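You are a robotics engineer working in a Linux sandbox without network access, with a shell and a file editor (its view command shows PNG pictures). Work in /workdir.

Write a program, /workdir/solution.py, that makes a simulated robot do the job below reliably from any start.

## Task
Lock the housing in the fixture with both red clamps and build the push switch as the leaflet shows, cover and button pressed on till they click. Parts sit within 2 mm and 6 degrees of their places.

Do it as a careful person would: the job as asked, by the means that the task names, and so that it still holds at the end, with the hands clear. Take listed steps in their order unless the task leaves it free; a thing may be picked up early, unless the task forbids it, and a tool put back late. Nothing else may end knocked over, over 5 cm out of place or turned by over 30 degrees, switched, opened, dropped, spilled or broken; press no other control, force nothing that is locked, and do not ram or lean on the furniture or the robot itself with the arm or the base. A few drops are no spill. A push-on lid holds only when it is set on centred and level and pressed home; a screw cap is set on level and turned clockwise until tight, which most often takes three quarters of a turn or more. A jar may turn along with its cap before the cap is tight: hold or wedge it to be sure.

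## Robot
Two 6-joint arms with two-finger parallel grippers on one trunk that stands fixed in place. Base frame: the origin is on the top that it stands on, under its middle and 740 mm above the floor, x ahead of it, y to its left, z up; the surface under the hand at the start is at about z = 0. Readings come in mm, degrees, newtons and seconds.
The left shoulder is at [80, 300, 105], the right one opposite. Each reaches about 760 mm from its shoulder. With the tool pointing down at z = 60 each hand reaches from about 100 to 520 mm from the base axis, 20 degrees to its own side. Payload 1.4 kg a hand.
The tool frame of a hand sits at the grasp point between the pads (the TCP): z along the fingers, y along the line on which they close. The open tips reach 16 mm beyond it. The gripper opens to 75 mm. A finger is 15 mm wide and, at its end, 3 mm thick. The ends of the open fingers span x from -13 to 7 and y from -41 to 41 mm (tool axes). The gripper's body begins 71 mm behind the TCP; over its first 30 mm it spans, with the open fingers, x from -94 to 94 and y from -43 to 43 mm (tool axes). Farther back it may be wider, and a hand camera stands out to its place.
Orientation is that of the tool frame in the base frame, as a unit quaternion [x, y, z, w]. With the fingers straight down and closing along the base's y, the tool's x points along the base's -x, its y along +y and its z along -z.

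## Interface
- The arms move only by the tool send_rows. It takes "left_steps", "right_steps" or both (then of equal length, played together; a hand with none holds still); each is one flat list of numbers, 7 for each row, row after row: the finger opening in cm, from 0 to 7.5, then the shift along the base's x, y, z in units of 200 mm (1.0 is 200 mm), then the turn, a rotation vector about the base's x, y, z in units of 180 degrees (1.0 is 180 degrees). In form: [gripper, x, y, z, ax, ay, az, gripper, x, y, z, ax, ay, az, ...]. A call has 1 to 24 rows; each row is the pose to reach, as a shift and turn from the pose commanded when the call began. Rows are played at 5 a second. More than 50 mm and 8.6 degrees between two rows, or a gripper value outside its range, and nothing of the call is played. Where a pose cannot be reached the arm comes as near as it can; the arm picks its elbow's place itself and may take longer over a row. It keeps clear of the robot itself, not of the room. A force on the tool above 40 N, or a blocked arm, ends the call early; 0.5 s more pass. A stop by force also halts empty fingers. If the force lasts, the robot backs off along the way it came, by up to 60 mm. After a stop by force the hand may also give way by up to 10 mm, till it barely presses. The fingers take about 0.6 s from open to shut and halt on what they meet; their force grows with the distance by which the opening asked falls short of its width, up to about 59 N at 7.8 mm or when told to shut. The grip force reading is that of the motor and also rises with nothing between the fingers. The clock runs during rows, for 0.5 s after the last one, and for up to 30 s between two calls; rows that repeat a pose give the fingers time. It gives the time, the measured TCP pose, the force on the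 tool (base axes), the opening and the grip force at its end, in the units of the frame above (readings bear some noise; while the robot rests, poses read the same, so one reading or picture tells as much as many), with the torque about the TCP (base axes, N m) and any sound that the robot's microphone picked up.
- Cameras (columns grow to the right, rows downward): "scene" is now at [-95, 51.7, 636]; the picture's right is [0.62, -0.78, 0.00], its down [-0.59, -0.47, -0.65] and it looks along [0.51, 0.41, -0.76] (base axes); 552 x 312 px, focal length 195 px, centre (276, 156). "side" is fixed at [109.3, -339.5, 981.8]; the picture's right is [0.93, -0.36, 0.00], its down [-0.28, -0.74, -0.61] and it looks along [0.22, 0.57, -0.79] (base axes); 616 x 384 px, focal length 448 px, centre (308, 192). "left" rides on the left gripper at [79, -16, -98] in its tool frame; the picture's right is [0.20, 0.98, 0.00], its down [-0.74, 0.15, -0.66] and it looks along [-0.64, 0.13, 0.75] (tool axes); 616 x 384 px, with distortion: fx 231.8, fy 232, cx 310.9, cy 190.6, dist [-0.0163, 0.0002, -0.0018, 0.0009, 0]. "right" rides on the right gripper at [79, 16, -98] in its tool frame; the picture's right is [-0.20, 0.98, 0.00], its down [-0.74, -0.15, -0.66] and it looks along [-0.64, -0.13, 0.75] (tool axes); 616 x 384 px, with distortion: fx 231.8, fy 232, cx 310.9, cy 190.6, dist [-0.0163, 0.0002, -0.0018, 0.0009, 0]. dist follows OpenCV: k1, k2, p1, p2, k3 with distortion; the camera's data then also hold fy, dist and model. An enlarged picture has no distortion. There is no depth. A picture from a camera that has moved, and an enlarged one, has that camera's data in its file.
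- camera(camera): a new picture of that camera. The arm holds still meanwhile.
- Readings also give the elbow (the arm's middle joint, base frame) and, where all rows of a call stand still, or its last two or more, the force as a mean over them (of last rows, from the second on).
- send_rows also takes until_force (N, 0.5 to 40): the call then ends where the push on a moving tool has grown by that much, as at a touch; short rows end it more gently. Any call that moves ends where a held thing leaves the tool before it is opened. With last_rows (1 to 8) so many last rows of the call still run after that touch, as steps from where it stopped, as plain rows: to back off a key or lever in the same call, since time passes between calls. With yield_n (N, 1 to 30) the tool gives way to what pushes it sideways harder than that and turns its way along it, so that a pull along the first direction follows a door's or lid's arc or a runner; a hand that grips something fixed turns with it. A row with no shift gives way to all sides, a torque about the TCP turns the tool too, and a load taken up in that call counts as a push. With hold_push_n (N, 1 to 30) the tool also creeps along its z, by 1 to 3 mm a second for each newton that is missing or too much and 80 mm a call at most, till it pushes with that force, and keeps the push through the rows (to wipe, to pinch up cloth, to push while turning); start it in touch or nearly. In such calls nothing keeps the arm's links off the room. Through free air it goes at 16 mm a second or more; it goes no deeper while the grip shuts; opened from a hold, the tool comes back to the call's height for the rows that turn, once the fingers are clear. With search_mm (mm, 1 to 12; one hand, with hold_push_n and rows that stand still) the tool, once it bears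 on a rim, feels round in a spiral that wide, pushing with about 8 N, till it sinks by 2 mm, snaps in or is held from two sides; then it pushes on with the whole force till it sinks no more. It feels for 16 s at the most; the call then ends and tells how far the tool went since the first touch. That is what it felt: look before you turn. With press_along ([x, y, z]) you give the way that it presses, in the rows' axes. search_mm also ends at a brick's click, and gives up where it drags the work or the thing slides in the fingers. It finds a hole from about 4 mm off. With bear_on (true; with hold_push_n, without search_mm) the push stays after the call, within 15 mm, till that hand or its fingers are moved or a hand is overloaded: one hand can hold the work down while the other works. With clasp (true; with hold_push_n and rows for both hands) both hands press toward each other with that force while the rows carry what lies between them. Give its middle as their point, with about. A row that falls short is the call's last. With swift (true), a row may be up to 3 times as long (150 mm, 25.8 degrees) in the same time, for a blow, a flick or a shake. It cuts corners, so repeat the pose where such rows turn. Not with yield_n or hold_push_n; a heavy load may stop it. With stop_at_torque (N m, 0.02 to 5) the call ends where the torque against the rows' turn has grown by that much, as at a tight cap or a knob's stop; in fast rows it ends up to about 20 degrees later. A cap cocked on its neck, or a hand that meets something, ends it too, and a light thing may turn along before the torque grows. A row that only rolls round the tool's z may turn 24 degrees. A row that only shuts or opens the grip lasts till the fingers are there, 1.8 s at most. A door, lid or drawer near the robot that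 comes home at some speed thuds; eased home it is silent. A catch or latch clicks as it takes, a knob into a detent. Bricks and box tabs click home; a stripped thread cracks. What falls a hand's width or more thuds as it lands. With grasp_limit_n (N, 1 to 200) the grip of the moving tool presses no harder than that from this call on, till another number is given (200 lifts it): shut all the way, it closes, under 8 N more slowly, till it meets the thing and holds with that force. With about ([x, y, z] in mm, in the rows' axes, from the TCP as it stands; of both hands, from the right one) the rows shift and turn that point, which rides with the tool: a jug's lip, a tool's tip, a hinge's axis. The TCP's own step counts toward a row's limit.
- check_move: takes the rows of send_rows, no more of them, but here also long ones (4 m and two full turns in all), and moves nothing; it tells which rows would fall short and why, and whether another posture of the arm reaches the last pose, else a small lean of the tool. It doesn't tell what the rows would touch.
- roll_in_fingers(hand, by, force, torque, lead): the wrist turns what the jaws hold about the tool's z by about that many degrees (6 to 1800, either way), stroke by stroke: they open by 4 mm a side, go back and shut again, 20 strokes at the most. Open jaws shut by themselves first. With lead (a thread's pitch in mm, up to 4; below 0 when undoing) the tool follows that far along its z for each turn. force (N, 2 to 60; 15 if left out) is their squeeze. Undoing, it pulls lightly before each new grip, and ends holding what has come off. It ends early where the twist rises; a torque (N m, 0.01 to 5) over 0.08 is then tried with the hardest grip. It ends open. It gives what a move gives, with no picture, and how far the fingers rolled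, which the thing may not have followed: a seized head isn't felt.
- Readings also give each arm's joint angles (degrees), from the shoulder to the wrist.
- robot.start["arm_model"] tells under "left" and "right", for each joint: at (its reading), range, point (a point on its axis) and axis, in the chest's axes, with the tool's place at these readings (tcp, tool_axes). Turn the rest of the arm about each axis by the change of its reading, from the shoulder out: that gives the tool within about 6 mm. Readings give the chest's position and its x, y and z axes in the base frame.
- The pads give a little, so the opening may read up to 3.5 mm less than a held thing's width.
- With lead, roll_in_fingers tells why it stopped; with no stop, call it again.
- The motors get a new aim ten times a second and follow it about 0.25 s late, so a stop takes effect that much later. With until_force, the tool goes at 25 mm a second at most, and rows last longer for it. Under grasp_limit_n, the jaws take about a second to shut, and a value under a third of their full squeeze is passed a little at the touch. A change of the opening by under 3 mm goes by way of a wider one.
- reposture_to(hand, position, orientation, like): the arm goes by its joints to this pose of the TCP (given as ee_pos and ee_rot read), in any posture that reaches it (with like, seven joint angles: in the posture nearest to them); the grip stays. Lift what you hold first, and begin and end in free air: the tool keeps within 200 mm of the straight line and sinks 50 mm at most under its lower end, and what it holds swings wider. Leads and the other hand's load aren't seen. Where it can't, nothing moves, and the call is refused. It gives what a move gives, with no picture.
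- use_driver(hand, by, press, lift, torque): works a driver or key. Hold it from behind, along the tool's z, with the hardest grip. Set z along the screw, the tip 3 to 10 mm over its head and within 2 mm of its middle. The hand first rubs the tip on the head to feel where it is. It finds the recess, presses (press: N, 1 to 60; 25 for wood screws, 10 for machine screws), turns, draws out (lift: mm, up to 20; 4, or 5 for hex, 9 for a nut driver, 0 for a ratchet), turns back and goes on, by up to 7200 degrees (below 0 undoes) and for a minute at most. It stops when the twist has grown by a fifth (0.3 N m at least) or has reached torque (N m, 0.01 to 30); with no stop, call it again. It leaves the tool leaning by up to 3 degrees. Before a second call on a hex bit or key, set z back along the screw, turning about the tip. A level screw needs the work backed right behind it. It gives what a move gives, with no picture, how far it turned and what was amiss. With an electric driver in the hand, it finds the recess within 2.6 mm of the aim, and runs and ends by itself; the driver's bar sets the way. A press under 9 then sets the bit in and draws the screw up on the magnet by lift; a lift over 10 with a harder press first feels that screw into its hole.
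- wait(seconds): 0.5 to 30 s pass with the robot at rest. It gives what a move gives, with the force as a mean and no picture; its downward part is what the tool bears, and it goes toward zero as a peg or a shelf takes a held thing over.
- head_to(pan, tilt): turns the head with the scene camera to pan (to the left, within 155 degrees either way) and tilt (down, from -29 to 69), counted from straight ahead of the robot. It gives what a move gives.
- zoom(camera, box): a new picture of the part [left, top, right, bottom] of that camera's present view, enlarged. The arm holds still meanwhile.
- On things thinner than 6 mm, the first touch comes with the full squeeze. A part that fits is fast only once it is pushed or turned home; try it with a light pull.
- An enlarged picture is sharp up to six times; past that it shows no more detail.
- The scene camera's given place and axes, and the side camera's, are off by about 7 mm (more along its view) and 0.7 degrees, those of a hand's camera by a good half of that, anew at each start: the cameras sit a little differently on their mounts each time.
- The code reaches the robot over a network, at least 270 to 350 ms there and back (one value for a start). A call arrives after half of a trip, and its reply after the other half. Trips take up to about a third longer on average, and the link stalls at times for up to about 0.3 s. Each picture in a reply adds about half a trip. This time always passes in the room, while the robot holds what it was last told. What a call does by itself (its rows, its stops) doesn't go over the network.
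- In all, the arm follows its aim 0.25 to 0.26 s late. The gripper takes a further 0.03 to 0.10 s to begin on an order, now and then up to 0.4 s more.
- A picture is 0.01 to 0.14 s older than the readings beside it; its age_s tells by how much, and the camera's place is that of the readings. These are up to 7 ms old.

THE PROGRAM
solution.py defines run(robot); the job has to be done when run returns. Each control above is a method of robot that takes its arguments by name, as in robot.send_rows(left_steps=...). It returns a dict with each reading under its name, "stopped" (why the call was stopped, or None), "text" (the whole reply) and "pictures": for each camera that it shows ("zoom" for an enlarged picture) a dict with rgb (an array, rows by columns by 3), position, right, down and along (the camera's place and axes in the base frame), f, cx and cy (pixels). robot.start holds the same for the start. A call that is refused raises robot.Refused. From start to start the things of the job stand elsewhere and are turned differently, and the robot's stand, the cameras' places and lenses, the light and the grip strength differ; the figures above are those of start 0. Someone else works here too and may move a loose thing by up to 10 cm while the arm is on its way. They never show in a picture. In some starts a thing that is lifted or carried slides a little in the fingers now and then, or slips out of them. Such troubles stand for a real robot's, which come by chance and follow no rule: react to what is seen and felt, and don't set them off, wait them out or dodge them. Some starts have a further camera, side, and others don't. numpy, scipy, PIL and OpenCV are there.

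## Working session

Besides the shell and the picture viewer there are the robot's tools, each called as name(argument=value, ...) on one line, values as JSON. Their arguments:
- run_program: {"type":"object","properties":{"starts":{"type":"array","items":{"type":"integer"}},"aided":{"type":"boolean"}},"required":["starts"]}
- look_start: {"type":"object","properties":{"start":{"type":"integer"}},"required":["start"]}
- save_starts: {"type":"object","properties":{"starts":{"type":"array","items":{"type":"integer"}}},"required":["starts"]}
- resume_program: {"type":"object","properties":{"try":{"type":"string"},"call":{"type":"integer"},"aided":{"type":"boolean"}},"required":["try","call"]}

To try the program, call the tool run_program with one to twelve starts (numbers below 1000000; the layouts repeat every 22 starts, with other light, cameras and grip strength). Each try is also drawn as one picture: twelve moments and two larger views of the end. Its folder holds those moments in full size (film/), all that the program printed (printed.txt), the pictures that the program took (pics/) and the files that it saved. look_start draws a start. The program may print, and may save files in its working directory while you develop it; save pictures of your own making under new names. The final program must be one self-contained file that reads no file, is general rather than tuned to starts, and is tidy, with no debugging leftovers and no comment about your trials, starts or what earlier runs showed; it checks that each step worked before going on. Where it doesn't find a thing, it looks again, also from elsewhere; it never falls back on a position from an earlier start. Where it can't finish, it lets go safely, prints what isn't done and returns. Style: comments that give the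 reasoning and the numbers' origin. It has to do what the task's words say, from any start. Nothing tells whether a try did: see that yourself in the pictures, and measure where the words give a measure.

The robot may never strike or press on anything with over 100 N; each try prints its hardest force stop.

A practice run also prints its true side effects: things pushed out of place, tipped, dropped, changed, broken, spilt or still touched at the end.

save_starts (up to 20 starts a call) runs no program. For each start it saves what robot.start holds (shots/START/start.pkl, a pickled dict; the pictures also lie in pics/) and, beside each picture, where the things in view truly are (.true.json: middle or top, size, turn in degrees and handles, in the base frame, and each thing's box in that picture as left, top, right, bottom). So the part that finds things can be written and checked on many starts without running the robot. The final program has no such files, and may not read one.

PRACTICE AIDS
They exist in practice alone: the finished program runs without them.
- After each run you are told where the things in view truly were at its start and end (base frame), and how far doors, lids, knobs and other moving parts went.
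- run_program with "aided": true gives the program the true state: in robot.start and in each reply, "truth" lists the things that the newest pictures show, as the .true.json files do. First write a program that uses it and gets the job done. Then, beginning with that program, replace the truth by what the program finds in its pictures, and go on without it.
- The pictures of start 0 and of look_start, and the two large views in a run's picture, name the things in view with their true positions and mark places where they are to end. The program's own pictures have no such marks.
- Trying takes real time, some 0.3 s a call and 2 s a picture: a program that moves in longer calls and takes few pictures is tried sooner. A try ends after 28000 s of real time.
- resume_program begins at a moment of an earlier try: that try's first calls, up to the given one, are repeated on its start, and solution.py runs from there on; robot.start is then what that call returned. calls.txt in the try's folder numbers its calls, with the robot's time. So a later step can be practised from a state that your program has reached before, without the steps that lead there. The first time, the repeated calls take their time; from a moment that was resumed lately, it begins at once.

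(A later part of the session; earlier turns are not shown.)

```bash
cd /workdir && cat parts/70_cell.py
```

```text
# ======================================================================================
# The work cell: what stands where, and how to move and look among it
# ======================================================================================

PARTS = {"housing": "housing", "contact unit": "contact unit", "orange terminal": "orange terminal",
         "green terminal": "green terminal", "first cord grip": "cord grip", "second cord grip": "cord grip",
         "lamp": "lamp", "cover": "cover", "button": "button"}
CLAMPS = {"left clamp": -1, "right clamp": 1}
FIT_FLOOR = spread(0.15, 0.15, 0.15, 0.15, 0.15, 0.15)      # the shapes are not more exact than this
LEAST_EDGES = 60                                            # pixels; a thing that shows less counts as hidden
TRAVEL_ROOM, TALLEST_PART = 15.0, 40.0


def kind_of(name):
    return KINDS["clamp" if name in CLAMPS else PARTS.get(name, name)]


def fit_floor(view, name, T):
    """The error of a fit that no number of edges removes.  Most of it lies along the line of sight:
    distance shows only in a thing's size, and blur moves a whole outline by up to half a pixel."""
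    sight = apply(inv(T), view.eye)
    error = np.r_[sight, 0, 0, 0] * (0.05 + 0.5 * norm(sight) / view.f) / kind_of(name).radius
    return FIT_FLOOR * (100 if name == "leaflet" else 1) + np.outer(error, error)


def gaps(points, radii, solids):
    """For each set of balls, its least distance (at most 30 mm) from the bodies."""
    room, low, high = np.full(len(points), 30.0), points.min(1) - 80, points.max(1) + 80
    for solid in solids:
        near = ((solid.corners.max(0) > low) & (solid.corners.min(0) < high)).all(1)
        if near.any():
            room[near] = np.minimum(room[near], (solid.distance(points[near]) - radii).min(1))
    return room


class Cell:
    def __init__(self, robot):
        self.robot, self.belief = robot, Belief()
        self.arms = {side: Arm(robot, side, self.belief) for side in SIDES}
        self.known, self.swatches = set(), {}
        self.random = np.random.default_rng(1)

    def pose(self, name):
        return self.belief.pose(name)

    # ---- What stands in the way ---------------------------------------------------------

    def solids(self, but=()):
        """All bodies that are known, except the named things and arms, as they hide things."""
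        solids = list(STAND)
        for name in sorted(self.known - set(but)):
            T = self.pose(name)
            solids += [solid.moved(T) for solid in kind_of(name).shape.solids]
        for side, arm in self.arms.items():
            if side not in but:
                solids += arm_solids(side, arm.joints, arm.opening, arm.mount)
        return solids

    def obstacles(self, arm, but=None):
        """What an arm has to keep clear of.  The other arm will be parked by then; it gets 25 mm more
        room, since the errors of both add up."""
        other = self.arms[OTHER[arm.side]]
        return self.solids((*SIDES, arm.held, but)) + [solid.grown(25) for solid in arm_solids(other.side, other.parked, FULL_OPENING, other.mount)]

    def wall(self):
        """The bench ends in a panel behind the leaflet.  Gives its normal and its distance."""
        if not {"fixture", "leaflet"} <= self.known:
            return np.array([1.0, 0, 0]), 1e4
        normal = self.pose("fixture")[:3, 1]
        return normal, (apply(self.pose("leaflet"), KINDS["leaflet"].corners) @ normal).max()

    def clearance(self, arm, joints, opening, solids, load=None, floor=0.0, daring=0.0):
        """Least distance (mm, at most 30) of the arm from anything, for each set of joint angles.
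        The load is given as points in the tool frame; the robot's guards count less by the daring."""
        balls = hand_balls(opening, arm.mount)
        if load is not None:
            balls = np.r_[balls, np.c_[load, np.zeros(len(load))]]
        frames = link_frames(arm.side, joints)
        points = np.concatenate([carried(frames[-1], balls), carried(frames[2], FOREARM_BALLS)], 1)
        radii, (normal, distance) = np.r_[balls[:, 3], FOREARM_BALLS[:, 3]], self.wall()
        room = (np.minimum(points[..., 2] - floor, distance - points @ normal) - radii).min(1)
        return np.min([room, gaps(points, radii, solids), arm.guard(joints, opening) + daring], 0)

    def load_points(self, name, T):
        """Points that stand for a thing at the pose T in the tool."""
        return apply(T, np.r_[kind_of(name).corners[::2], kind_of(name).sketch.samples[::4, :3]])

    def route(self, arm, goal):
        """The shortest free way to these joint angles through a few sampled postures, or None."""
        arm.get_in_step()
        solids = self.obstacles(arm)
        load = self.load_points(arm.held, self.belief.value[arm.held]) if arm.held else None
        ends = np.array([arm.joints, goal])

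        def room(joints):
            """Room from the known bodies, from a layer that holds any unknown part, and from the robot's guards."""
            opening = max(arm.opening, arm.grip)
            return np.c_[self.clearance(arm, joints, opening, solids, load, daring=100),
                         self.clearance(arm, joints, opening, [], load, TALLEST_PART, daring=100), arm.guard(joints, opening)]

        # The ends may lie close to things; more room is asked the farther the arm is from them.
        at_ends, weights = room(ends), np.array([7, 7, 6, 4, 4, 2.0])      # mm that the hand moves per degree

        def free(joints):
            away = np.linalg.norm((joints[:, None] - ends) * weights, axis=2)[..., None]
            return (room(joints) >= np.minimum(TRAVEL_ROOM, (at_ends - 0.5 + 0.1 * away).min(1))).all(1)

        def between(a, b):
            return np.linspace(a, b, 2 + int(norm((b - a) * weights) / 12))

        tools = tool_frame(arm.side, ends)
        raised = np.concatenate([joints_at(arm.side, shift(z=z) @ tools) for z in (40, 90, 150)])
        nodes = np.r_[ends, raised, [(end[0], *FOLDED[1:5], end[5]) for end in ends]]
        nodes = nodes[(np.arange(len(nodes)) < 2) | (arm.room(nodes) > 0)]
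        checked = {}
        for extra in (0, 40, 160):
            mix = self.random.dirichlet(np.full(len(nodes), 2 / len(nodes)), extra) @ nodes + self.random.normal(0, 18, (extra, 6))
            mix = mix[arm.room(mix) > 0]
            nodes = np.r_[nodes, mix[free(mix)]] if len(mix) else nodes
            cost = np.linalg.norm((nodes[:, None] - nodes) * weights, axis=2) + 30
            for edge in (edge for edge, passable in checked.items() if not passable):
                cost[edge] = cost[edge[::-1]] = 0
            for _ in range(150):
                before = csgraph.dijkstra(cost, indices=1, return_predecessors=True)[1]
                route = [0]
                while route[-1] not in (1, -9999):
                    route.append(before[route[-1]])
                if route[-1] != 1:
                    break
                for edge in zip(route, route[1:]):
                    if edge not in checked:
                        checked[edge] = free(between(*nodes[list(edge)])).all()
                    if not checked[edge]:
                        cost[edge] = cost[edge[::-1]] = 0
                        break
                else:
                    return nodes[route[1:]]
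        return None

    def travel(self, arm, goal):
        route = self.route(arm, goal)
        if route is None:
            raise Setback(f"no free way for the {arm.side} arm")
        arm.follow(route)
        arm.get_in_step()

    def park(self, arm):
        if not arm.is_parked():
            self.travel(arm, arm.parked + arm.offsets)

    # ---- Looking ------------------------------------------------------------------------

    def occluders(self, view, but=()):
        """What can hide things in this view.  Of its own arm a hand camera sees only the fingers."""
        for arm in self.arms.values():
            if view.camera == arm.camera:
                hand = finger_solids(arm.opening) + [block((-98, 8), (-70, 70), (-90, -52))]
                return self.solids((*but, arm.side)) + [solid.moved(arm.T) for solid in hand]
        return self.solids(but)

    def search(self, view, but=()):
        return Search(view, self.occluders(view, but), self.swatches.setdefault(view.camera, []))

    def calibrate_camera(self, arm):
        """Find how the hand camera truly sits, from where it sees the fingertips."""
        arm.set_fingers(30)
        view = arm.picture(apply(arm.T, lattice((-30, 12), (-35, 35), (-15, 22))))
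        doubt = self.belief.doubt(arm.camera, arm.tool)
        starts = [arm.T @ shift(x, y) for x in (-5, 0, 5) for y in (-5, 0, 5)]
        fit = max((fit_shape([view], finger_shape(arm.opening), arm.T, doubt, start=T, capture=2.5) for T in starts),
                  key=merit_of)
        if fit.support > 0.6:
            self.belief.observe(arm.camera, arm.tool, fit.T, fit.information, fit.pull, FIT_FLOOR)
        return fit.support > 0.6

    def fit(self, view, name, expected=None):
        """Fit a thing near where it is expected, starting from several sides if that is in doubt."""
        kind, view.T = kind_of(name), self.pose(view.camera)
        expected = self.pose(name) if expected is None else expected
        doubt, others = self.belief.doubt(view.camera, name) + FIT_FLOOR, self.occluders(view, [name])
        scale = np.r_[1, 1, 1, [np.radians(kind.radius)] * 3]
        variances, axes = np.linalg.eigh(doubt * scale * scale[:, None])
        sigmas = np.sqrt(variances[::-1][:3])
        starts = [expected] + [expected @ from_twist(k * sigma * axis / scale)
                               for sigma, axis in zip(sigmas, axes.T[::-1]) if sigma > 0.7 for k in (-1.5, 1.5)]
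        if sigmas[0] > 2.5:
            search, turn = self.search(view, [name]), min(20, np.sqrt(doubt[5, 5])) * (kind.period > 0)
            trials = [search.slide(kind, expected @ upright(0, 0, k * turn), min(3.5 * sigmas[0], 60)) for k in (-2, -1, 0, 1, 2)]
            starts = [expected] + [T for _, T in sorted(trials, key=lambda trial: -trial[0])[:3]]
        capture = np.clip(sigmas[0], 1.0, kind.grain)
        best = max((fit_shape([view], kind.shape, expected, doubt, others, start, capture) for start in starts), key=merit_of)
        # Like edges lie side by side, and a poor fit may have caught on the wrong ones.  So it is started afresh from round about.
        for k, error in enumerate(self.random.multivariate_normal(np.zeros(6), doubt, 24, method="eigh")):
            if best.merit < 0.55 and best.length > LEAST_EDGES and sigmas[0] > 0.7:
                start = best.T @ from_twist(error) if k % 2 else expected @ from_twist(1.5 * error)
                best = max(best, fit_shape([view], kind.shape, expected, doubt, others, start, kind.grain), key=merit_of)
        return best

    def measure(self, view, name):
        """Fit a thing and, if it is there, take that in."""
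        fit = self.fit(view, name)
        there = fit.merit > (0.45 if name == "fixture" else 0.35) and fit.length > LEAST_EDGES
        if there:
            self.belief.observe(view.camera, name, fit.T, fit.information, fit.pull, fit_floor(view, name, fit.T))
        return there

    def picture(self, arm, *names):
        """A view that takes in the named things, with room for the doubt about them."""
        points = []
        for name in names:
            margin = 4 + 3 * np.sqrt(np.linalg.eigvalsh(self.belief.doubt(arm.camera, name)[:3, :3])[-1])
            corners = apply(self.pose(name), kind_of(name).corners)
            points += [corners + margin * offset for offset in np.r_[np.eye(3), -np.eye(3)]]
        return arm.picture(np.concatenate(points))

    def look(self, arm, *names):
        """Take a picture and measure the things.  Gives whether each was where it was expected."""
        view = self.picture(arm, *names)
        return [self.measure(view, name) for name in names]

    def viewpoints(self, arm, target, distance, but=()):
        """Postures from which the hand camera sees a point, the best first.  It is then 22 degrees off
        the tool's axis, which is in the picture and clear of the fingers."""
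        offset = target[:2] - shoulder(arm.side)[:2]
        heading, ray = np.degrees(np.arctan2(offset[1], offset[0])), rot_y(-22)[:, 2]
        poses, costs = [], []
        for roll, pitch, farther in product(range(-90, 91, 30), range(-80, 41, 15), (1, 1.25, 1.6, 2.1)):
            R = rot_z(heading) @ rot_y(pitch) @ rot_z(roll) @ DOWN
            poses.append(pose(R, target - R @ (arm.mount[:3, 3] + ray * distance * farther)))
            costs.append(3 * farther + np.square((np.degrees(np.arccos(-(R @ ray)[2])) - 22) / 20))
        poses = np.array(poses)
        joints = arm.solve(poses)
        costs = np.array(costs) + np.linalg.norm(joints - arm.joints, axis=1) / 100
        solids, blockers = self.obstacles(arm), self.solids((*SIDES, arm.held, *but))
        load = self.load_points(arm.held, self.belief.value[arm.held]) if arm.held else None
        usable = np.flatnonzero(arm.room(joints) > 2)
        usable = usable[self.clearance(arm, joints[usable], arm.opening, solids, load, 20) > TRAVEL_ROOM + 2]
        patch = target + lattice((-12, 12), (-12, 12), [0])
        for k in usable:
            costs[k] += 8 * hidden(patch, apply(poses[k], arm.mount[:3, 3]), blockers).mean()
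        return joints[usable[np.argsort(costs[usable])]]
```

```bash
cd /workdir && cat parts/75_finding.py
```

```text
# ======================================================================================
# Finding things.  The head camera gives hints; a hand camera checks each from close by, and looks
# behind whatever hides the bench from the head.
# ======================================================================================

Hint = namedtuple("Hint", "quality place")
FAIR = 1.25     # a fit's quality is its support plus its score: up to 2, mostly over this if true and under 1.1 if not


class Finder(Cell):
    def __init__(self, robot):
        super().__init__(robot)
        self.order = list(SIDES)        # the arm nearer to the fixture comes first
        self.calibrated, self.pan = set(), 0
        self.patience = 60              # how many more searching looks the job may take
        self.hints = {kind: [] for kind in PARTS.values()}
        self.visited = {kind: [] for kind in PARTS.values()}
        self.bench = np.zeros(GRID.shape[:2], bool)     # where bare bench was seen
        self.unseen = np.ones(GRID.shape[:2])           # how likely a missing part is to lie there

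    def in_range(self, points):
        """Loose things lie in front of the panel and not much beyond an arm's length."""
        normal, distance = self.wall()
        from_shoulder = np.hypot(points[..., 0] - 60, np.abs(points[..., 1]) - 300)
        return (points[..., 0] > -120) & (from_shoulder < 820) & (points @ normal < distance)

    def freedom(self, view, name):
        """How a thing on the bench may differ from a guess T, as seen by this camera."""
        def covariance(T):
            self.belief.put(name, T, level_spread(T, 100, 0.3, 0.1 if tilt_of(T) < 1 else 1.5, 30))
            return self.belief.doubt(view.camera, name)
        return covariance

    def adopt(self, view, name, fit):
        self.freedom(view, name)(fit.guess)
        self.belief.observe(view.camera, name, fit.T, fit.information, fit.pull, fit_floor(view, name, fit.T))
        view.T = self.pose(view.camera)
        self.known.add(name)

    # ---- From the head ------------------------------------------------------------------

    def overview(self):
        """The head camera's view, put together from nine enlarged pictures.  Each has its own
        exposure, so it is matched to the plain picture."""
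        self.robot.head_to(pan=self.pan, tilt=62)
        plain = self.robot.camera(camera="scene")["pictures"]["scene"]["rgb"]
        height, width = np.array(plain.shape[:2]) // 3
        tiles = []
        for top, left in product(height * np.arange(3), width * np.arange(3)):
            tile = self.robot.zoom(camera="scene", box=[int(v) for v in (left, top, left + width, top + height)])["pictures"]["zoom"]
            small = cv2.resize(tile["rgb"], (width, height), interpolation=cv2.INTER_AREA)
            gain = np.median((plain[top:top + height, left:left + width] + 1.0) / (small + 1.0), (0, 1))
            tiles.append({**tile, "rgb": np.clip(tile["rgb"] * gain, 0, 255).astype(np.uint8)})
        view = View({**tiles[0], "rgb": np.vstack([np.hstack([tile["rgb"] for tile in tiles[k:k + 3]]) for k in (0, 3, 6)])})
        view.camera, self.belief.read["head"] = "scene camera", view.given
        return view

    def calibrate_head(self, view):
        """Find how the head camera truly sits, from where it sees the arms' base plates."""
        self.belief.put(view.camera, np.eye(4), spread(6, 6, 9, 0.5, 0.5, 0.5), "head")
        doubt, others = self.belief.doubt(view.camera, None), STAND[:-2] + self.solids()[len(STAND):]
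        fit = max((fit_shape([view], plates_shape(), np.eye(4), doubt, others, shift(x, y), 5) for x in (-10, 0, 10) for y in (-10, 0, 10)),
                  key=merit_of)
        say("plates", round(fit.support, 2), fmt(fit.T))
        if fit.support > 0.5:
            self.belief.observe(view.camera, None, fit.T, fit.information, fit.pull, spread(1, 1, 1, 0.2, 0.2, 0.1))
        view.T = self.pose(view.camera)

    def find_furniture(self, search, name):
        """The fixture is found by its teal sensor, the leaflet by its white sheet, which faces the robot
        from behind the fixture.  Both have many like edges side by side, so the fit is started afresh
        from all round the first result."""
        def allowed(points):
            if name == "fixture":
                return self.in_range(points) & (np.hypot(*points[:, :2].T) < 800)
            across, behind, _ = apply(inv(self.pose("fixture")), points).T
            return (np.abs(across) < 550) & (np.abs(behind - 300) < 200)

        view, kind, fits = search.view, KINDS[name], []
        for place in search.patches(kind, kind.coloured[:, 2].mean(), (350, 0), 750, allowed)[:3]:
            facing = np.degrees(np.arctan2(place[1], place[0])) - 90
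            reach, turns = (130, (facing - 70, facing + 70)) if name == "leaflet" else (8, None)
            fits.append(search.locate(kind, place, reach, [np.eye(4)], self.freedom(view, name), turns))
        fit = max(filter(None, fits), key=lambda fit: fit.quality, default=None)
        if fit and fit.quality > 1.0:
            guess, step = fit.guess, 0.6 * kind.grain
            for _ in range(2):
                starts = [fit.T @ upright(x, y, np.degrees(turn / kind.radius)) for x, y, turn in product((-step, 0, step), repeat=3)]
                fit = max((fit_shape([view], kind.sketch, guess, self.freedom(view, name)(guess), search.others, T, step / 2) for T in starts),
                          key=merit_of)
            say("plates", name, fit.support)
            fit.guess = guess
            self.adopt(view, name, fit)
            search.others = self.occluders(view)

    def note_hints(self, search, middle, reach, within):
        """Note where the missing parts may lie, and what was seen of the bench within so many mm."""
        view = search.view
        for name in {PARTS[name]: name for name in PARTS if name not in self.known}.values():
            kind, hints = kind_of(name), self.hints[PARTS[name]]
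            for place in search.patches(kind, kind.coloured[:, 2].mean(), middle, reach, self.in_range)[:5]:
                fit = search.locate(kind, place, 0.45 * kind.radius, [np.eye(4)], self.freedom(view, name))
                if fit and fit.quality > 0.85:
                    hints.append(Hint(fit.quality, apply(fit.T, kind.coloured.mean(0))))
            hints.sort(key=lambda hint: -hint.quality)
            hints[:] = [hint for k, hint in enumerate(hints) if all(norm(hint.place - other.place) > 15 for other in hints[:k])][:4]
            say('hints', name, [(round(q, 2), np.round(p[:2])) for q, p in hints])
        cells = GRID.reshape(-1, 3) + (0, 0, 8)
        seen = (search.in_sight(cells) & (np.linalg.norm(cells - view.eye, axis=1) < within)).reshape(self.unseen.shape)
        self.bench |= seen & (sample_image(search.bench, view.project(GRID)) > 0.5) & self.in_range(GRID)
        self.unseen[ndimage.binary_erosion(seen)] *= 0.15

    def look_round(self):
        for arm in self.arms.values():
            self.park(arm)
        view = self.overview()
        view.T = self.pose(view.camera)
        self.note_hints(self.search(view), self.pose("fixture")[:3, 3], 560, 1300)

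    def survey(self):
        """Fold the arms and find the fixture, the leaflet and hints of the parts.  Then swing the arms
        outward, as far as the back panel allows, and look at what they hid."""
        for arm in self.arms.values():
            if not arm.is_parked():
                # The work stands between the arms, as yet unseen, so each turns away from it in the first third of its way.
                arm.get_in_step()
                arm.follow([np.r_[arm.parked[0], (0.7 * arm.joints + 0.3 * arm.parked)[1:]]])
                self.park(arm)
        for self.pan in (0, 35, -35, 70, -70):
            view = self.overview()
            self.calibrate_head(view)
            search = self.search(view)
            for name in ("fixture", "leaflet"):
                if name not in self.known and (name == "fixture" or "fixture" in self.known):
                    self.find_furniture(search, name)
            if "leaflet" in self.known:
                break
        else:
            raise Setback("the fixture or the leaflet is not to be seen")
        middle = self.pose("fixture")[:3, 3]
        self.order.sort(key=lambda side: norm(middle - shoulder(side)))
        self.unseen = 1 / (1 + (np.linalg.norm(GRID - middle, axis=2) / 550) ** 6)
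        self.note_hints(search, middle, 560, 1300)
        for arm in self.arms.values():
            postures = FOLDED + np.outer(np.arange(0, 56, 5) * SIDES[arm.side], np.eye(6)[0])
            normal, distance = self.wall()
            # 90 mm are left for what hangs on the panel, such as the row of sockets.
            clear = (carried(tool_frame(arm.side, postures), hand_balls(FULL_OPENING, arm.mount)) @ normal).max(1) < distance - 90
            arm.parked = postures[max(clear.cumprod().sum() - 1, 0)]
            self.park(arm)
        if min(len([hint for hint in self.hints[kind] if hint.quality > FAIR]) - list(PARTS.values()).count(kind) for kind in self.hints) < 0:
            self.look_round()
        for name, end in CLAMPS.items():
            self.belief.put(name, clamp_pose(end, 0), spread(0.3, 0.3, 0.3, 0.1, 0.1, 3), "fixture")
            self.known.add(name)

    # ---- From a hand --------------------------------------------------------------------

    def call_on(self, arm):
        """Give an arm the floor.  The first time, it learns its errors from views of the fixture."""
        self.park(self.arms[OTHER[arm.side]])
        if arm.side in self.calibrated:
            return
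        arm.get_in_step()
        self.calibrate_camera(arm)
        used = []
        for x, distance in ((0, 280), (-70, 190), (70, 190), (0, 190)):
            postures = self.viewpoints(arm, apply(self.pose("fixture"), (x, 0, NEST_TOP)), distance, self.known - {"leaflet"})[:12]
            if self.travel_to_any(arm, sorted(postures, key=lambda q: -min([norm(q - other) for other in used] + [50]))):
                used.append(arm.joints)
                self.look(arm, "fixture", *CLAMPS, *["leaflet"] * (distance > 200))
        self.calibrated.add(arm.side)

    def travel_to_any(self, arm, postures):
        for posture in postures[:3]:
            route = self.route(arm, posture)
            if route is not None:
                arm.follow(route)
                return True
        return False

    def sees_well(self, arm, place, distance):
        camera = self.pose(arm.camera)
        ray = apply(inv(camera), place)
        sight = unit(camera[:3, 3] - place)[2]
        hand = [solid.moved(arm.T) for solid in finger_solids(arm.opening)]
        return (norm(ray) < 1.5 * distance and (np.abs(ray[:2]) < (0.9 * ray[2], 0.55 * ray[2])).all() and 0.7 < sight < 0.98
                and not hidden(place + lattice((-25, 25), (-25, 25), [30]), camera[:3, 3], self.solids([arm.side]) + hand).any())

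    def go_and_see(self, place, distance, afresh=False):
        """Bring a hand camera to see a place.  Gives its arm, or None."""
        for side in self.order:
            arm = self.arms[side]
            if not afresh and side in self.calibrated and self.sees_well(arm, place, distance):
                return arm
            if len(self.viewpoints(arm, place, distance)):
                self.call_on(arm)
                postures = self.viewpoints(arm, place, distance)
                if self.travel_to_any(arm, [q for q in postures if not afresh or norm(q - arm.joints) > 25]):
                    return arm
        return None

    def inspect(self, arm, name, place):
        """Look closely at a place.  Gives whether the part lies there, upright or else in another rest."""
        kind = kind_of(name)
        reach = 35 + kind.radius
        view = arm.picture(place + lattice((-reach, reach), (-reach, reach), (-10, 15)))
        search, fits = self.search(view), []
        upright_rest, *other_rests = kind.rests()
        for rests, handicap in (([upright_rest], 0), (other_rests, 0.1)):
            height = np.mean([apply(rest, kind.coloured)[:, 2] for rest in rests])
            patches = [(patch, 0.45 * kind.radius) for patch in search.patches(kind, height, place, reach, self.in_range)[:2]]
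            if all(norm((patch - place)[:2]) > 20 for patch, _ in patches):     # glare may have washed its colour out
                patches.append((place, 20))
            for patch, leeway in patches:
                fit = search.locate(kind, patch, leeway, rests, self.freedom(view, name))
                say("inspect", name, np.round(patch), len(rests), fit and (round(fit.support, 2), round(fit.score, 2), round(fit.margin, 2), fmt(fit.T)))
                if fit and fit.support > 0.45 and search.in_sight(apply(fit.T, kind.corners)).mean() > 0.5:
                    fits.append((fit.quality - handicap, fit))
            quality, fit = max(fits, key=lambda entry: entry[0], default=(0, None))
            if quality > 1.55:
                break
        if quality > 1.15:
            self.adopt(view, name, fit)
        return quality > 1.15

    def check_hint(self, name):
        """Follow the best hint of a part, from another side if it has been there before."""
        kind = PARTS[name]
        quality, place = hint = self.hints[kind].pop(0)
        visits = sum(norm(place - other) < 25 for other in self.visited[kind])
        if visits > 1 or any(solid.distance(place) < 2 for solid in self.solids(SIDES)):
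            return
        self.visited[kind].append(place)
        arm = self.go_and_see(place, 190, afresh=visits > 0)
        if arm and self.inspect(arm, name, place):
            if norm((self.pose(name)[:3, 3] - place)[:2]) > 25:     # it may have been its twin beside it
                self.hints[kind].insert(0, hint)
        elif arm and quality > FAIR:
            self.suspect(place)         # someone has moved it
            self.note_hints(self.search(arm.picture()), place, 160, 520)

    def explore(self):
        """Look at the stretch of bench where a missing part is likeliest to lie."""
        cells = GRID.reshape(-1, 3) + (0, 0, 1)
        covered = np.min([solid.distance(cells) for solid in self.solids(SIDES)], 0).reshape(self.unseen.shape) < 0
        near_bench = ndimage.binary_dilation(self.bench, iterations=8)
        weight = ndimage.gaussian_filter(self.unseen * (near_bench & self.in_range(GRID) & ~covered), 2.5) * ~covered
        target = GRID[np.unravel_index(weight.argmax(), weight.shape)]
        say("explore", target, weight.max())
        arm = self.go_and_see(target, 260, afresh=True)
        if arm:
            self.note_hints(self.search(arm.picture()), target, 260, 520)
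        self.unseen[np.linalg.norm(GRID - target, axis=2) < 50] *= 0.4

    def find(self, name):
        """Search until a part is found.  The surest hint of any missing part is followed first, so that
        one part is not taken for another.  Without hints the hands explore, and once the head looks again."""
        searches = 0
        while name not in self.known:
            hinted = [other for other in PARTS if other not in self.known and self.hints[PARTS[other]]]
            if hinted:
                self.check_hint(max(hinted, key=lambda other: self.hints[PARTS[other]][0].quality))
            elif searches < 15 and self.patience > 0:
                searches, self.patience = searches + 1, self.patience - 1
                (self.look_round if searches == 4 else self.explore)()
            else:
                self.visited[PARTS[name]].clear()
                raise Setback(f"the {name} is not to be found")

    def lose(self, name):
        """The part is not where it was believed to be, but is most likely near."""
        place, kind = self.pose(name)[:3, 3] * (1, 1, 0), PARTS[name]
        self.known.discard(name)
        self.hints[kind], self.visited[kind] = [Hint(FAIR + 0.1, place + (0, 0, 12))], []
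        self.unseen[:] = 0.02
        self.suspect(place)

    def suspect(self, place):
        """A part that was moved or dropped lies within about 100 mm."""
        self.unseen += np.exp(-0.5 * np.square(np.linalg.norm(GRID - place, axis=2) / 100))
```

```bash
cd /workdir && cat parts/85_handling.py parts/90_job.py
```

```text
# ======================================================================================
# Picking up, setting down, fitting and pressing
# ======================================================================================

GRIP_FORCE = 35


class Handler(Planner):
    def __init__(self, robot):
        super().__init__(robot)
        self.attempt = None         # the side and tool pose of what is being tried
        self.source = None          # where the held part came from
        self.fitted, self.snapped = set(), set()
        self.presses = dict.fromkeys(PARTS, 0)

    def confirm(self, arm, name):
        if not self.look(arm, name)[0]:
            if name in PARTS:
                self.lose(name)
            raise Setback(f"the {name} is not where it was")

    def close_on(self, arm, name, grasp, opening):
        """Come down over a thing, lining up by eye, and grip it.  Gives the way back, as a function of the tool's pose."""
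        def target():
            return self.pose(name) @ grasp.approach

        def above(T):
            return backed_off(T, rise if vertical else rise / -T[2, 2], vertical)

        vertical, gap = self.belief.parent[name] is not None, (opening - grasp.span) / 2
        top = apply(self.pose(name), kind_of(name).corners)[:, 2].max()
        rise = top + 10 - apply(target(), lattice((-6, 6), (-opening / 2, opening / 2), [TIP]))[:, 2].min()
        self.call_on(arm)
        self.attempt, arm.grip = (arm.side, target()), opening
        self.travel(arm, arm.solve(above(target())))
        for _ in range(1 if gap > 7 else 3):
            self.confirm(arm, name)
            if not arm.settle(above(target()), within=gap / 4, height=4):
                break
        arm.move(target())
        for _ in range(2):
            self.confirm(arm, name)
            if not arm.settle(target(), within=1.3):
                break
        arm.set_fingers(0, grasp_limit_n=GRIP_FORCE)
        if not max(grasp.width - 5, 2) < arm.opening < grasp.span + 2.5:
            arm.set_fingers(opening)
            arm.withdraw(above(arm.T))
            raise Setback(f"the fingers did not close on the {name}")
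        return above

    def pick(self, arm, name, grasp, opening):
        above, self.source = self.close_on(arm, name, grasp, opening), self.pose(name)
        # The pads have centred the part and turned it square to themselves.
        T, pad = self.belief.relative(arm.tool, name)[0], apply(grasp.T, PAD)
        square = Rotation.align_vectors([[0, 1, 0]], [T[:3, :3] @ grasp.T[:3, 1]])[0].as_matrix() @ T[:3, :3]
        self.belief.put(name, pose(square, apply(T, pad) * (1, 0, 1) - square @ pad), np.zeros((6, 6)), arm.tool)
        arm.held, arm.width = name, max(grasp.width, arm.opening)
        skew = norm(to_twist(inv(grasp.T) @ grasp.approach)[3:])
        self.may_slide(arm, 0.8 + skew / 8, 0.4 + skew / 20, 0.7 + skew / 2, 2 + skew / 4)
        say("closed", arm.opening, grasp.width, grasp.span)
        arm.withdraw(shift(z=4) @ arm.T, shift(z=4) @ above(arm.T))
        self.check_hold(arm)

    def may_slide(self, arm, along, across, twist, swing):
        """Allow for the held part to shift along the pads and across them, to twist, and to swing between them."""
        A = adjoint(inv(self.belief.value[arm.held]) @ shift(*PAD))
        self.belief.loosen(arm.held, A @ spread(along, across, along, twist, swing, twist) @ A.T)

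    def landmarks(self):
        """The large things from which the seats are reckoned."""
        return ["fixture"] + [name for name in ("housing", "cover") if name in self.fitted]

    def check_hold(self, arm, at_seat=False):
        """Measure how the part sits in the fingers now, since it may have slid, and where its seat is.
        Down in its seat its neighbours may hide it."""
        name = arm.held
        self.may_slide(arm, 0.5, 0.1, 0.2, 1.5)
        view = self.picture(arm, name, *[SEATS[name].base] * at_seat)
        if at_seat and not any([self.measure(view, landmark) for landmark in self.landmarks()]):
            raise Setback("the fixture cannot be made out")
        if not self.measure(view, name) and not (at_seat and self.fit(view, name).length <= LEAST_EDGES):
            # It has slid far or, if it is held by something round, it has turned.
            self.may_slide(arm, 3, 0.3, 3, 10)
            hold = self.belief.value[name]
            fits = [self.fit(view, name, self.pose(name) @ upright(0, 0, turn)) for turn in range(-30, 31, 15)]
            self.belief.value[name] = inv(arm.T) @ max(fits, key=merit_of).T
            if not self.measure(view, name):
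                self.belief.value[name] = hold
                raise Setback(f"the {name} cannot be made out in the fingers")

    def let_go(self, arm, wider, base, T, doubt):
        """Open by so many mm; the part is then taken to lie at T in its base."""
        arm.relax()
        arm.set_fingers(arm.width + wider)
        self.belief.put(arm.held, T, doubt, base)
        arm.held = None

    def set_down(self, arm, touch, rest):
        name = arm.held
        tool = touch @ inv(self.belief.value[name])
        self.attempt = arm.side, tool
        self.travel(arm, arm.solve(backed_off(tool, 30, False)))
        arm.move(shift(z=4) @ tool)
        arm.move(shift(z=-5) @ tool, touching=True)        # the arm knows the bench's height to about 3 mm
        self.let_go(arm, 14, None, rest, level_spread(rest, 4, 0.3, 0.1, 6))
        arm.withdraw(backed_off(arm.T, 38, False))
        if tilt_of(rest) < 10:
            self.confirm(arm, name)
        else:
            self.lose(name)     # its other faces look much alike, so all rests are weighed anew

    def rake(self, arm, name, stroke, move):
        """Draw a part along the bench with the shut fingers."""
        def raised(T, height):
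            return arm.solve(T) - height * (arm.dip(tip) if height > 0 else arm.sink(arm.solve(T)))

        def starts():
            """The picture may show that the planned start is a little beyond the arm's joints or inside a guard."""
            tool = self.pose(name) @ stroke
            ways = [rot_z(bearing)[:, 0] for bearing in range(0, 360, 20)] if close else [unit(move)]
            away = max(ways, key=lambda way: arm.guard(arm.solve(shift(*3 * way) @ tool)[None], 0)[0])
            return [T for back in range(0, 11, 2) for T in [shift(*back * away) @ tool] if arm.room(arm.solve(T)) > -0.5] or [tool]

        self.call_on(arm)
        tool = self.pose(name) @ stroke
        tip = apply(tool, (0, 0, TIP))
        self.attempt, arm.grip, close = (arm.side, tool), 0, reach_of(tip) < CLOSE
        self.travel(arm, raised(tool, 25))
        for _ in range(2):
            self.confirm(arm, name)
            with suppress(Barred):
                arm.follow([raised(starts()[0], 12)])
        # Farther out the fingers may land on the edge; aiming at the bench's level makes them bear on it with 2 or 3 N.
        depth = RAKE_DEPTH if close else tip[2] - 4
        for tool in starts():
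            with suppress(Barred):
                arm.follow([arm.solve(tool)] + [raised(shift(*t * move) @ tool, -depth) for t in np.linspace(0, 1, 16)], touching=True)
                break
        else:
            raise Setback(f"the {name} is too near to the robot's body")
        say("raked", fmt(inv(shift(*move) @ tool) @ arm.T), arm.force, fmt(tool), fmt(self.pose(name) @ stroke))
        self.belief.put(name, shift(*move) @ self.pose(name), spread(12, 12, 1, 1, 1, 15))
        self.lose(name)
        arm.follow([arm.joints - 35 * arm.sink(arm.joints)], touching=True)

    def push(self, arm, name, force):
        """Press straight down, ever harder, until something snaps or the force (N) is reached.  The
        reading is rough, but it keeps the push clear of the robot's own stop at 40 N."""
        start, heard = arm.T, len(arm.sounds)
        for push in np.arange(6, force + 1, 6):
            arm.follow([arm.solve(shift(z=-push / STIFFNESS) @ start)], touching=True)
            say("push", push, fmt(self.belief.relative("fixture", arm.tool)[0]), arm.force, arm.sounds[heard:])
            if arm.sounds[heard:] or arm.force > min(force + 6, 28) or arm.T[2, 3] < start[2, 3] - 8:
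                break

    def note_snap(self, arm, name, heard):
        if SEATS[name].snaps and any("snap" in sound or "click" in sound for sound in arm.sounds[heard:]):
            self.snapped.add(name)

    def insert(self, arm, turn):
        """Lower the held part into its seat, lining it up by eye above each gate.  If it does not pass,
        the next tries aim a little aside, first along the fingers' x, which the camera judges worst."""
        name, seat, heard = arm.held, SEATS[arm.held], len(arm.sounds)

        def tool_at(z, aside=(0, 0)):
            T = self.seat(name, turn, z) @ inv(self.belief.value[name])
            return shift(*T[:2, :2] @ aside) @ T

        def height():
            return self.belief.relative(seat.base, name)[0][2, 3]

        def lower(gate, aside):
            """Gives whether the part passed the gate."""
            for look in range(4):
                above = tool_frame(arm.side, arm.solve(tool_at(gate - 1, aside)) - 5.5 * dip) @ self.belief.value[arm.tool]
                if not arm.settle(above, within=0.6, point=self.belief.value[name][:3, 3]) and look:
                    break
                self.check_hold(arm, at_seat=True)
            say("entry", fmt(inv(self.seat(name, turn, gate)) @ self.pose(name)))
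            path, last = [arm.joints + t * (height() - gate + 3) * dip for t in (0.5, 1)], gate == seat.gates[-1]
            if last:
                # Aiming 12 mm too deep presses it home with about 6 N.
                path += [arm.solve(tool_at(z, aside)) for z in np.arange(gate - 6, seat.z - 12, -4)]
            arm.follow(path, touching=True)
            say("down", fmt(inv(self.seat(name, turn, 0)) @ self.pose(name)), arm.force, arm.sounds[heard:])
            if last and seat.snaps and not arm.sounds[heard:]:
                self.push(arm, name, 12)        # much more would slide the part in the fingers
            self.note_snap(arm, name, heard)
            if name in self.snapped:
                return True
            self.check_hold(arm, at_seat=True)
            say("seen", fmt(inv(self.seat(name, turn, 0)) @ self.pose(name)))
            return height() < min(gate - 1.5, seat.z + (1.5 if seat.snaps else 4) if last else gate)

        self.attempt, dip = (arm.side, tool_at(seat.z + 3)), arm.dip(self.seat(name)[:3, 3])
        self.travel(arm, arm.solve(tool_at(seat.gates[0] + 22)))
        self.check_hold(arm, at_seat=True)
        for gate in seat.gates:
            for aside in ((0, 0), (0, 0), (1.4, 0), (-1.4, 0), (0, 1.2), (0, -1.2)):
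                if name in self.snapped or lower(gate, aside):
                    break
                arm.withdraw(shift(z=gate + 4 - height()) @ arm.T)
            else:
                raise Setback(f"the {name} does not go in")
        self.let_go(arm, 5, seat.base, upright(seat.x, seat.y, turn, seat.z), spread(0.4, 0.4, 0.5 if name in self.snapped else 2, 0.7, 0.7, 0.7))
        arm.withdraw(shift(z=28) @ arm.T)
        self.check_seat(arm, name)

    def off_seat(self, name):
        """How far (mm) a part lies beside or above its seat, and its tilt.  It cannot lie below."""
        T = inv(self.seat(name)) @ self.pose(name)
        return norm([*T[:2, 3], max(T[2, 3], 0)]), tilt_of(T)

    def check_seat(self, arm, name):
        """Measure a part that should be in its seat, from a second place if it is not made out at once."""
        for again in (False, True):
            view = self.picture(arm, name, SEATS[name].base)
            for landmark in self.landmarks():
                self.measure(view, landmark)
            if self.measure(view, name):
                break
            self.belief.loosen(name, spread(2, 2, 5, 6, 6, 4))
            arm = None if again else self.go_and_see(self.pose(name)[:3, 3], 170, afresh=True)
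            if arm is None:
                self.lose(name)
                raise Setback(f"the {name} is not in its place")
        distance, tilt = self.off_seat(name)
        say("seat", name, fmt(inv(self.seat(name)) @ self.pose(name)))
        # The job allows 2 mm and 6 degrees.  A part that has snapped or was pressed can be nowhere but home,
        # so its picture only has to rule out that it has come off again.
        sure = name in self.snapped or self.presses[name] > 0
        if distance < (3.5 if sure else 2) and tilt < 5 and (name in self.snapped or not SEATS[name].snaps):
            self.fitted.add(name)
        else:
            self.snapped.discard(name)

    def press(self, name):
        """Press a part home with the fingertips."""
        kind, span, choices = kind_of(name), SEATS[name].span, []
        point = np.array([0, 0, kind.size[2] + 4 if name != "housing" else HOUSING_TOP + 4])
        options = [pinch(point, yaw, pitch) for yaw in range(90, 450, 180 if span > 20 else 90) for pitch in (0, -10, 10, -20, 20)]
        for arm in self.arms.values():
            costs = self.awkwardness(arm, self.pose(name) @ options, span, self.obstacles(arm, name), 0.5, True)
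            choices += [(cost + (180 - tilt_of(T)) / 10, arm, T) for cost, T in zip(costs, options)]
        cost, arm, T = min(choices, key=lambda choice: choice[0])
        if not np.isfinite(cost):
            raise Setback(f"the {name} cannot be pressed")
        self.call_on(arm)
        self.attempt, arm.grip, heard = (arm.side, self.pose(name) @ T), span, len(arm.sounds)
        self.travel(arm, arm.solve(shift(z=20) @ self.pose(name) @ T))
        for rise in (20, 5):
            self.look(arm, SEATS[name].base, name)
            arm.settle(shift(z=rise - 2) @ self.pose(name) @ T, within=1.0)
        arm.move(self.pose(name) @ T, touching=True)
        self.push(arm, name, 30 if SEATS[name].snaps else 12)
        self.note_snap(arm, name, heard)
        self.presses[name] += 1
        arm.relax()
        arm.set_fingers(span)
        arm.withdraw(shift(z=25) @ arm.T)
        arm.set_fingers(45)         # out of the camera's way
        self.belief.loosen(name, spread(0.5, 0.5, 3, 3, 3, 1))
        self.check_seat(arm, name)

    # ---- The clamps ---------------------------------------------------------------------

    def clamp_angle(self, name):
        return -CLAMPS[name] * yaw_of(self.belief.value[name])

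    def measure_clamp(self, arm, name, expected):
        """Find a clamp's angle: near the expected one, or else wherever it fits best."""
        def assume(angle):
            self.belief.put(name, clamp_pose(CLAMPS[name], angle), spread(0.3, 0.3, 0.3, 0.1, 0.1, 4), "fixture")

        def merit(angle):
            assume(angle)
            return self.fit(view, name).merit

        assume(expected)
        view = self.picture(arm, name, "housing")
        for landmark in self.landmarks():
            self.measure(view, landmark)
        if not self.measure(view, name):
            assume(max(range(0, 91, 10), key=merit))
            self.measure(view, name)

    def turn_clamp(self, name):
        """Take a clamp by its wing and turn it toward shut, as far as one hold allows.  It clicks at 90
        degrees; the hand goes 4 further, since the wrist trails under load."""
        def clamp_at(angle):
            return self.pose("fixture") @ clamp_pose(CLAMPS[name], angle)

        angles, choices = np.linspace(self.clamp_angle(name), 94, 13), []
        options = [Grasp(T, 7.8, (pitch / 20) ** 2, T, 7.8) for yaw in (90, 270) for pitch in range(-30, 31, 10) for T in [pinch((0, 0, 90.5), yaw, pitch)]]
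        for arm in self.arms.values():
            costs = self.awkwardness(arm, [clamp_at(angle) @ grasp.T for grasp in options for angle in angles], 24,
                                     self.obstacles(arm, name), 2.5, True).reshape(len(options), -1)
            for grasp, along, count in zip(options, costs, np.isfinite(costs).cumprod(1).sum(1)):
                if count > 2:
                    choices.append((along[:count].max() + grasp.cost + (count < len(angles)) * (STAGING + 5 - count / 3), arm, grasp, count))
        if not choices:
            raise Setback(f"the {name} is out of reach")
        _, arm, grasp, count = min(choices, key=lambda choice: choice[0])
        above = self.close_on(arm, name, grasp, 24)
        hold, heard = inv(clamp_at(self.clamp_angle(name))) @ arm.T, len(arm.sounds)
        arm.move(*[clamp_at(angle) @ hold for angle in angles[1:count]], touching=True)
        say("turned", fmt(inv(self.pose("fixture")) @ arm.T @ inv(hold)), self.robot.last[arm.side + "_wrist_force"], arm.sounds[heard:])
        arm.relax()
        arm.set_fingers(24)
        arm.withdraw(above(arm.T))
        self.belief.loosen("housing", spread(0.2, 0.2, 0.3, 0.2, 0.2, 0.2))
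        self.measure_clamp(arm, name, min(90, angles[count - 1]))
        say("clamp", name, self.clamp_angle(name))
        if self.clamp_angle(name) > (80 if arm.sounds[heard:] else 87):
            self.fitted.add(name)

# ======================================================================================
# The job
# ======================================================================================

STEPS = ["housing", *CLAMPS, *list(PARTS)[1:]]      # the leaflet's order


class Job(Handler):
    troubles = 0        # setbacks since the last recovery

    def deliver(self, arm, giving_up=False):
        """Fit the held part, or set it down if a new grasp serves better, at worst where it came from."""
        name = arm.held
        grasp = Grasp(inv(self.belief.value[name]), arm.width)
        (fitting,), (turn,) = ([np.inf], [0]) if giving_up else self.fitting_costs(arm, name, [grasp])
        staging, touch, rest = self.staging(arm, name, grasp) if fitting > STAGING else (np.inf, None, None)
        say("deliver", name, fitting, staging, touch is not None and fmt(touch))
        if fitting < staging:
            self.presses[name] = 0
            self.insert(arm, turn)
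        elif np.isfinite(staging):
            self.set_down(arm, touch, rest)
        else:
            self.set_down(arm, self.source, self.source)

    def advance(self, name):
        """Do whatever brings a step nearer to its end, judging by where things are now."""
        self.attempt = None
        holders = [arm for arm in self.arms.values() if arm.held]
        if name in CLAMPS:
            self.turn_clamp(name)
        elif holders:
            self.deliver(holders[0])
        elif name not in self.known:
            self.find(name)
        elif self.belief.parent[name] and self.off_seat(name)[0] < 10 and self.presses[name] < 2:
            self.press(name)
        else:
            self.fetch(name)

    def fetch(self, name):
        """Pick a part up, unless it is better raked to an easier place first.  Slender ones may tip over."""
        grasp, size = self.choose_grasp(name), kind_of(name).size
        raking = 15 + 3 * size[2] / min(size[:2])
        stroke = self.choose_stroke(name) if grasp[0] > raking - 5 and not self.belief.parent[name] else [np.inf]
        if raking + stroke[0] < grasp[0]:
            self.rake(stroke[1], name, *stroke[2:])
        elif np.isfinite(grasp[0]):
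            self.pick(grasp[1], name, *grasp[2:])
        else:
            self.lose(name)         # a fresh look may show it otherwise
            raise Setback(f"the {name} cannot be gripped")

    def recover(self):
        """After a setback: note what failed, find out what the hands hold, and get them into free air."""
        if self.attempt:
            self.failures.append(self.attempt)
        for arm in self.arms.values():
            if arm.held:
                arm.set_fingers(0)
                if arm.opening < max(arm.width - 8, 2):
                    self.lose(arm.held)
                    arm.held = None
            elif arm.grip == 0 and arm.opening > 2:
                arm.set_fingers(arm.opening + 12)
            if self.clearance(arm, arm.joints[None], arm.opening, self.obstacles(arm), floor=TALLEST_PART)[0] < TRAVEL_ROOM:
                arm.withdraw(self.retreat(arm))

    def retreat(self, arm):
        """Where to draw a hand back to: straight up or along its fingers.  If even that has failed, the clearest way aslant."""
        def clearness(T):
            room = self.clearance(arm, arm.way_out(T), arm.opening, self.obstacles(arm))
            return room[-1] + 3 * room.min()

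        if self.troubles > 1:
            return max((shift(*rot_z(bearing) @ (25, 0, 25)) @ arm.T for bearing in self.random.uniform(0, 360, 8)), key=clearness)
        return max((backed_off(arm.T, 35, vertical) for vertical in (True, False)), key=lambda T: min(arm.room(arm.solve(T)), 0))

    def insist(self, action, done, tries):
        """Repeat an action until it is done, recovering from setbacks."""
        for _ in range(tries):
            if done():
                break
            try:
                if self.troubles:
                    self.recover()
                self.troubles = 0
                action()
            except Exception as trouble:        # a refused call or a failed computation is a setback too
                print(f"setback: {trouble}")
                say("SETBACK", trouble, "" if isinstance(trouble, Setback) else __import__("traceback").format_exc())
                self.troubles += 1
        return done()

    def build(self):
        if not self.insist(self.survey, lambda: "left clamp" in self.known, 3):
            return
        for name in PARTS:      # all are found first, so that the fingers can keep clear of them
            self.insist(lambda: self.find(name), lambda: name in self.known, 2)
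        for name in STEPS:
            self.stages.clear()
            if not self.insist(lambda: self.advance(name), lambda: name in self.fitted, 24):
                return

    def finish(self):
        for arm in self.arms.values():
            self.insist(lambda: self.deliver(arm, giving_up=True), lambda: not arm.held, 3)
            self.insist(lambda: self.park(arm), arm.is_parked, 3)
        missing = [name for name in STEPS if name not in self.fitted]
        print("not done: " + ", ".join(missing) if missing else "the switch is built and clamped")


def run(robot):
    job = Job(robot)
    job.build()
    job.finish()
```

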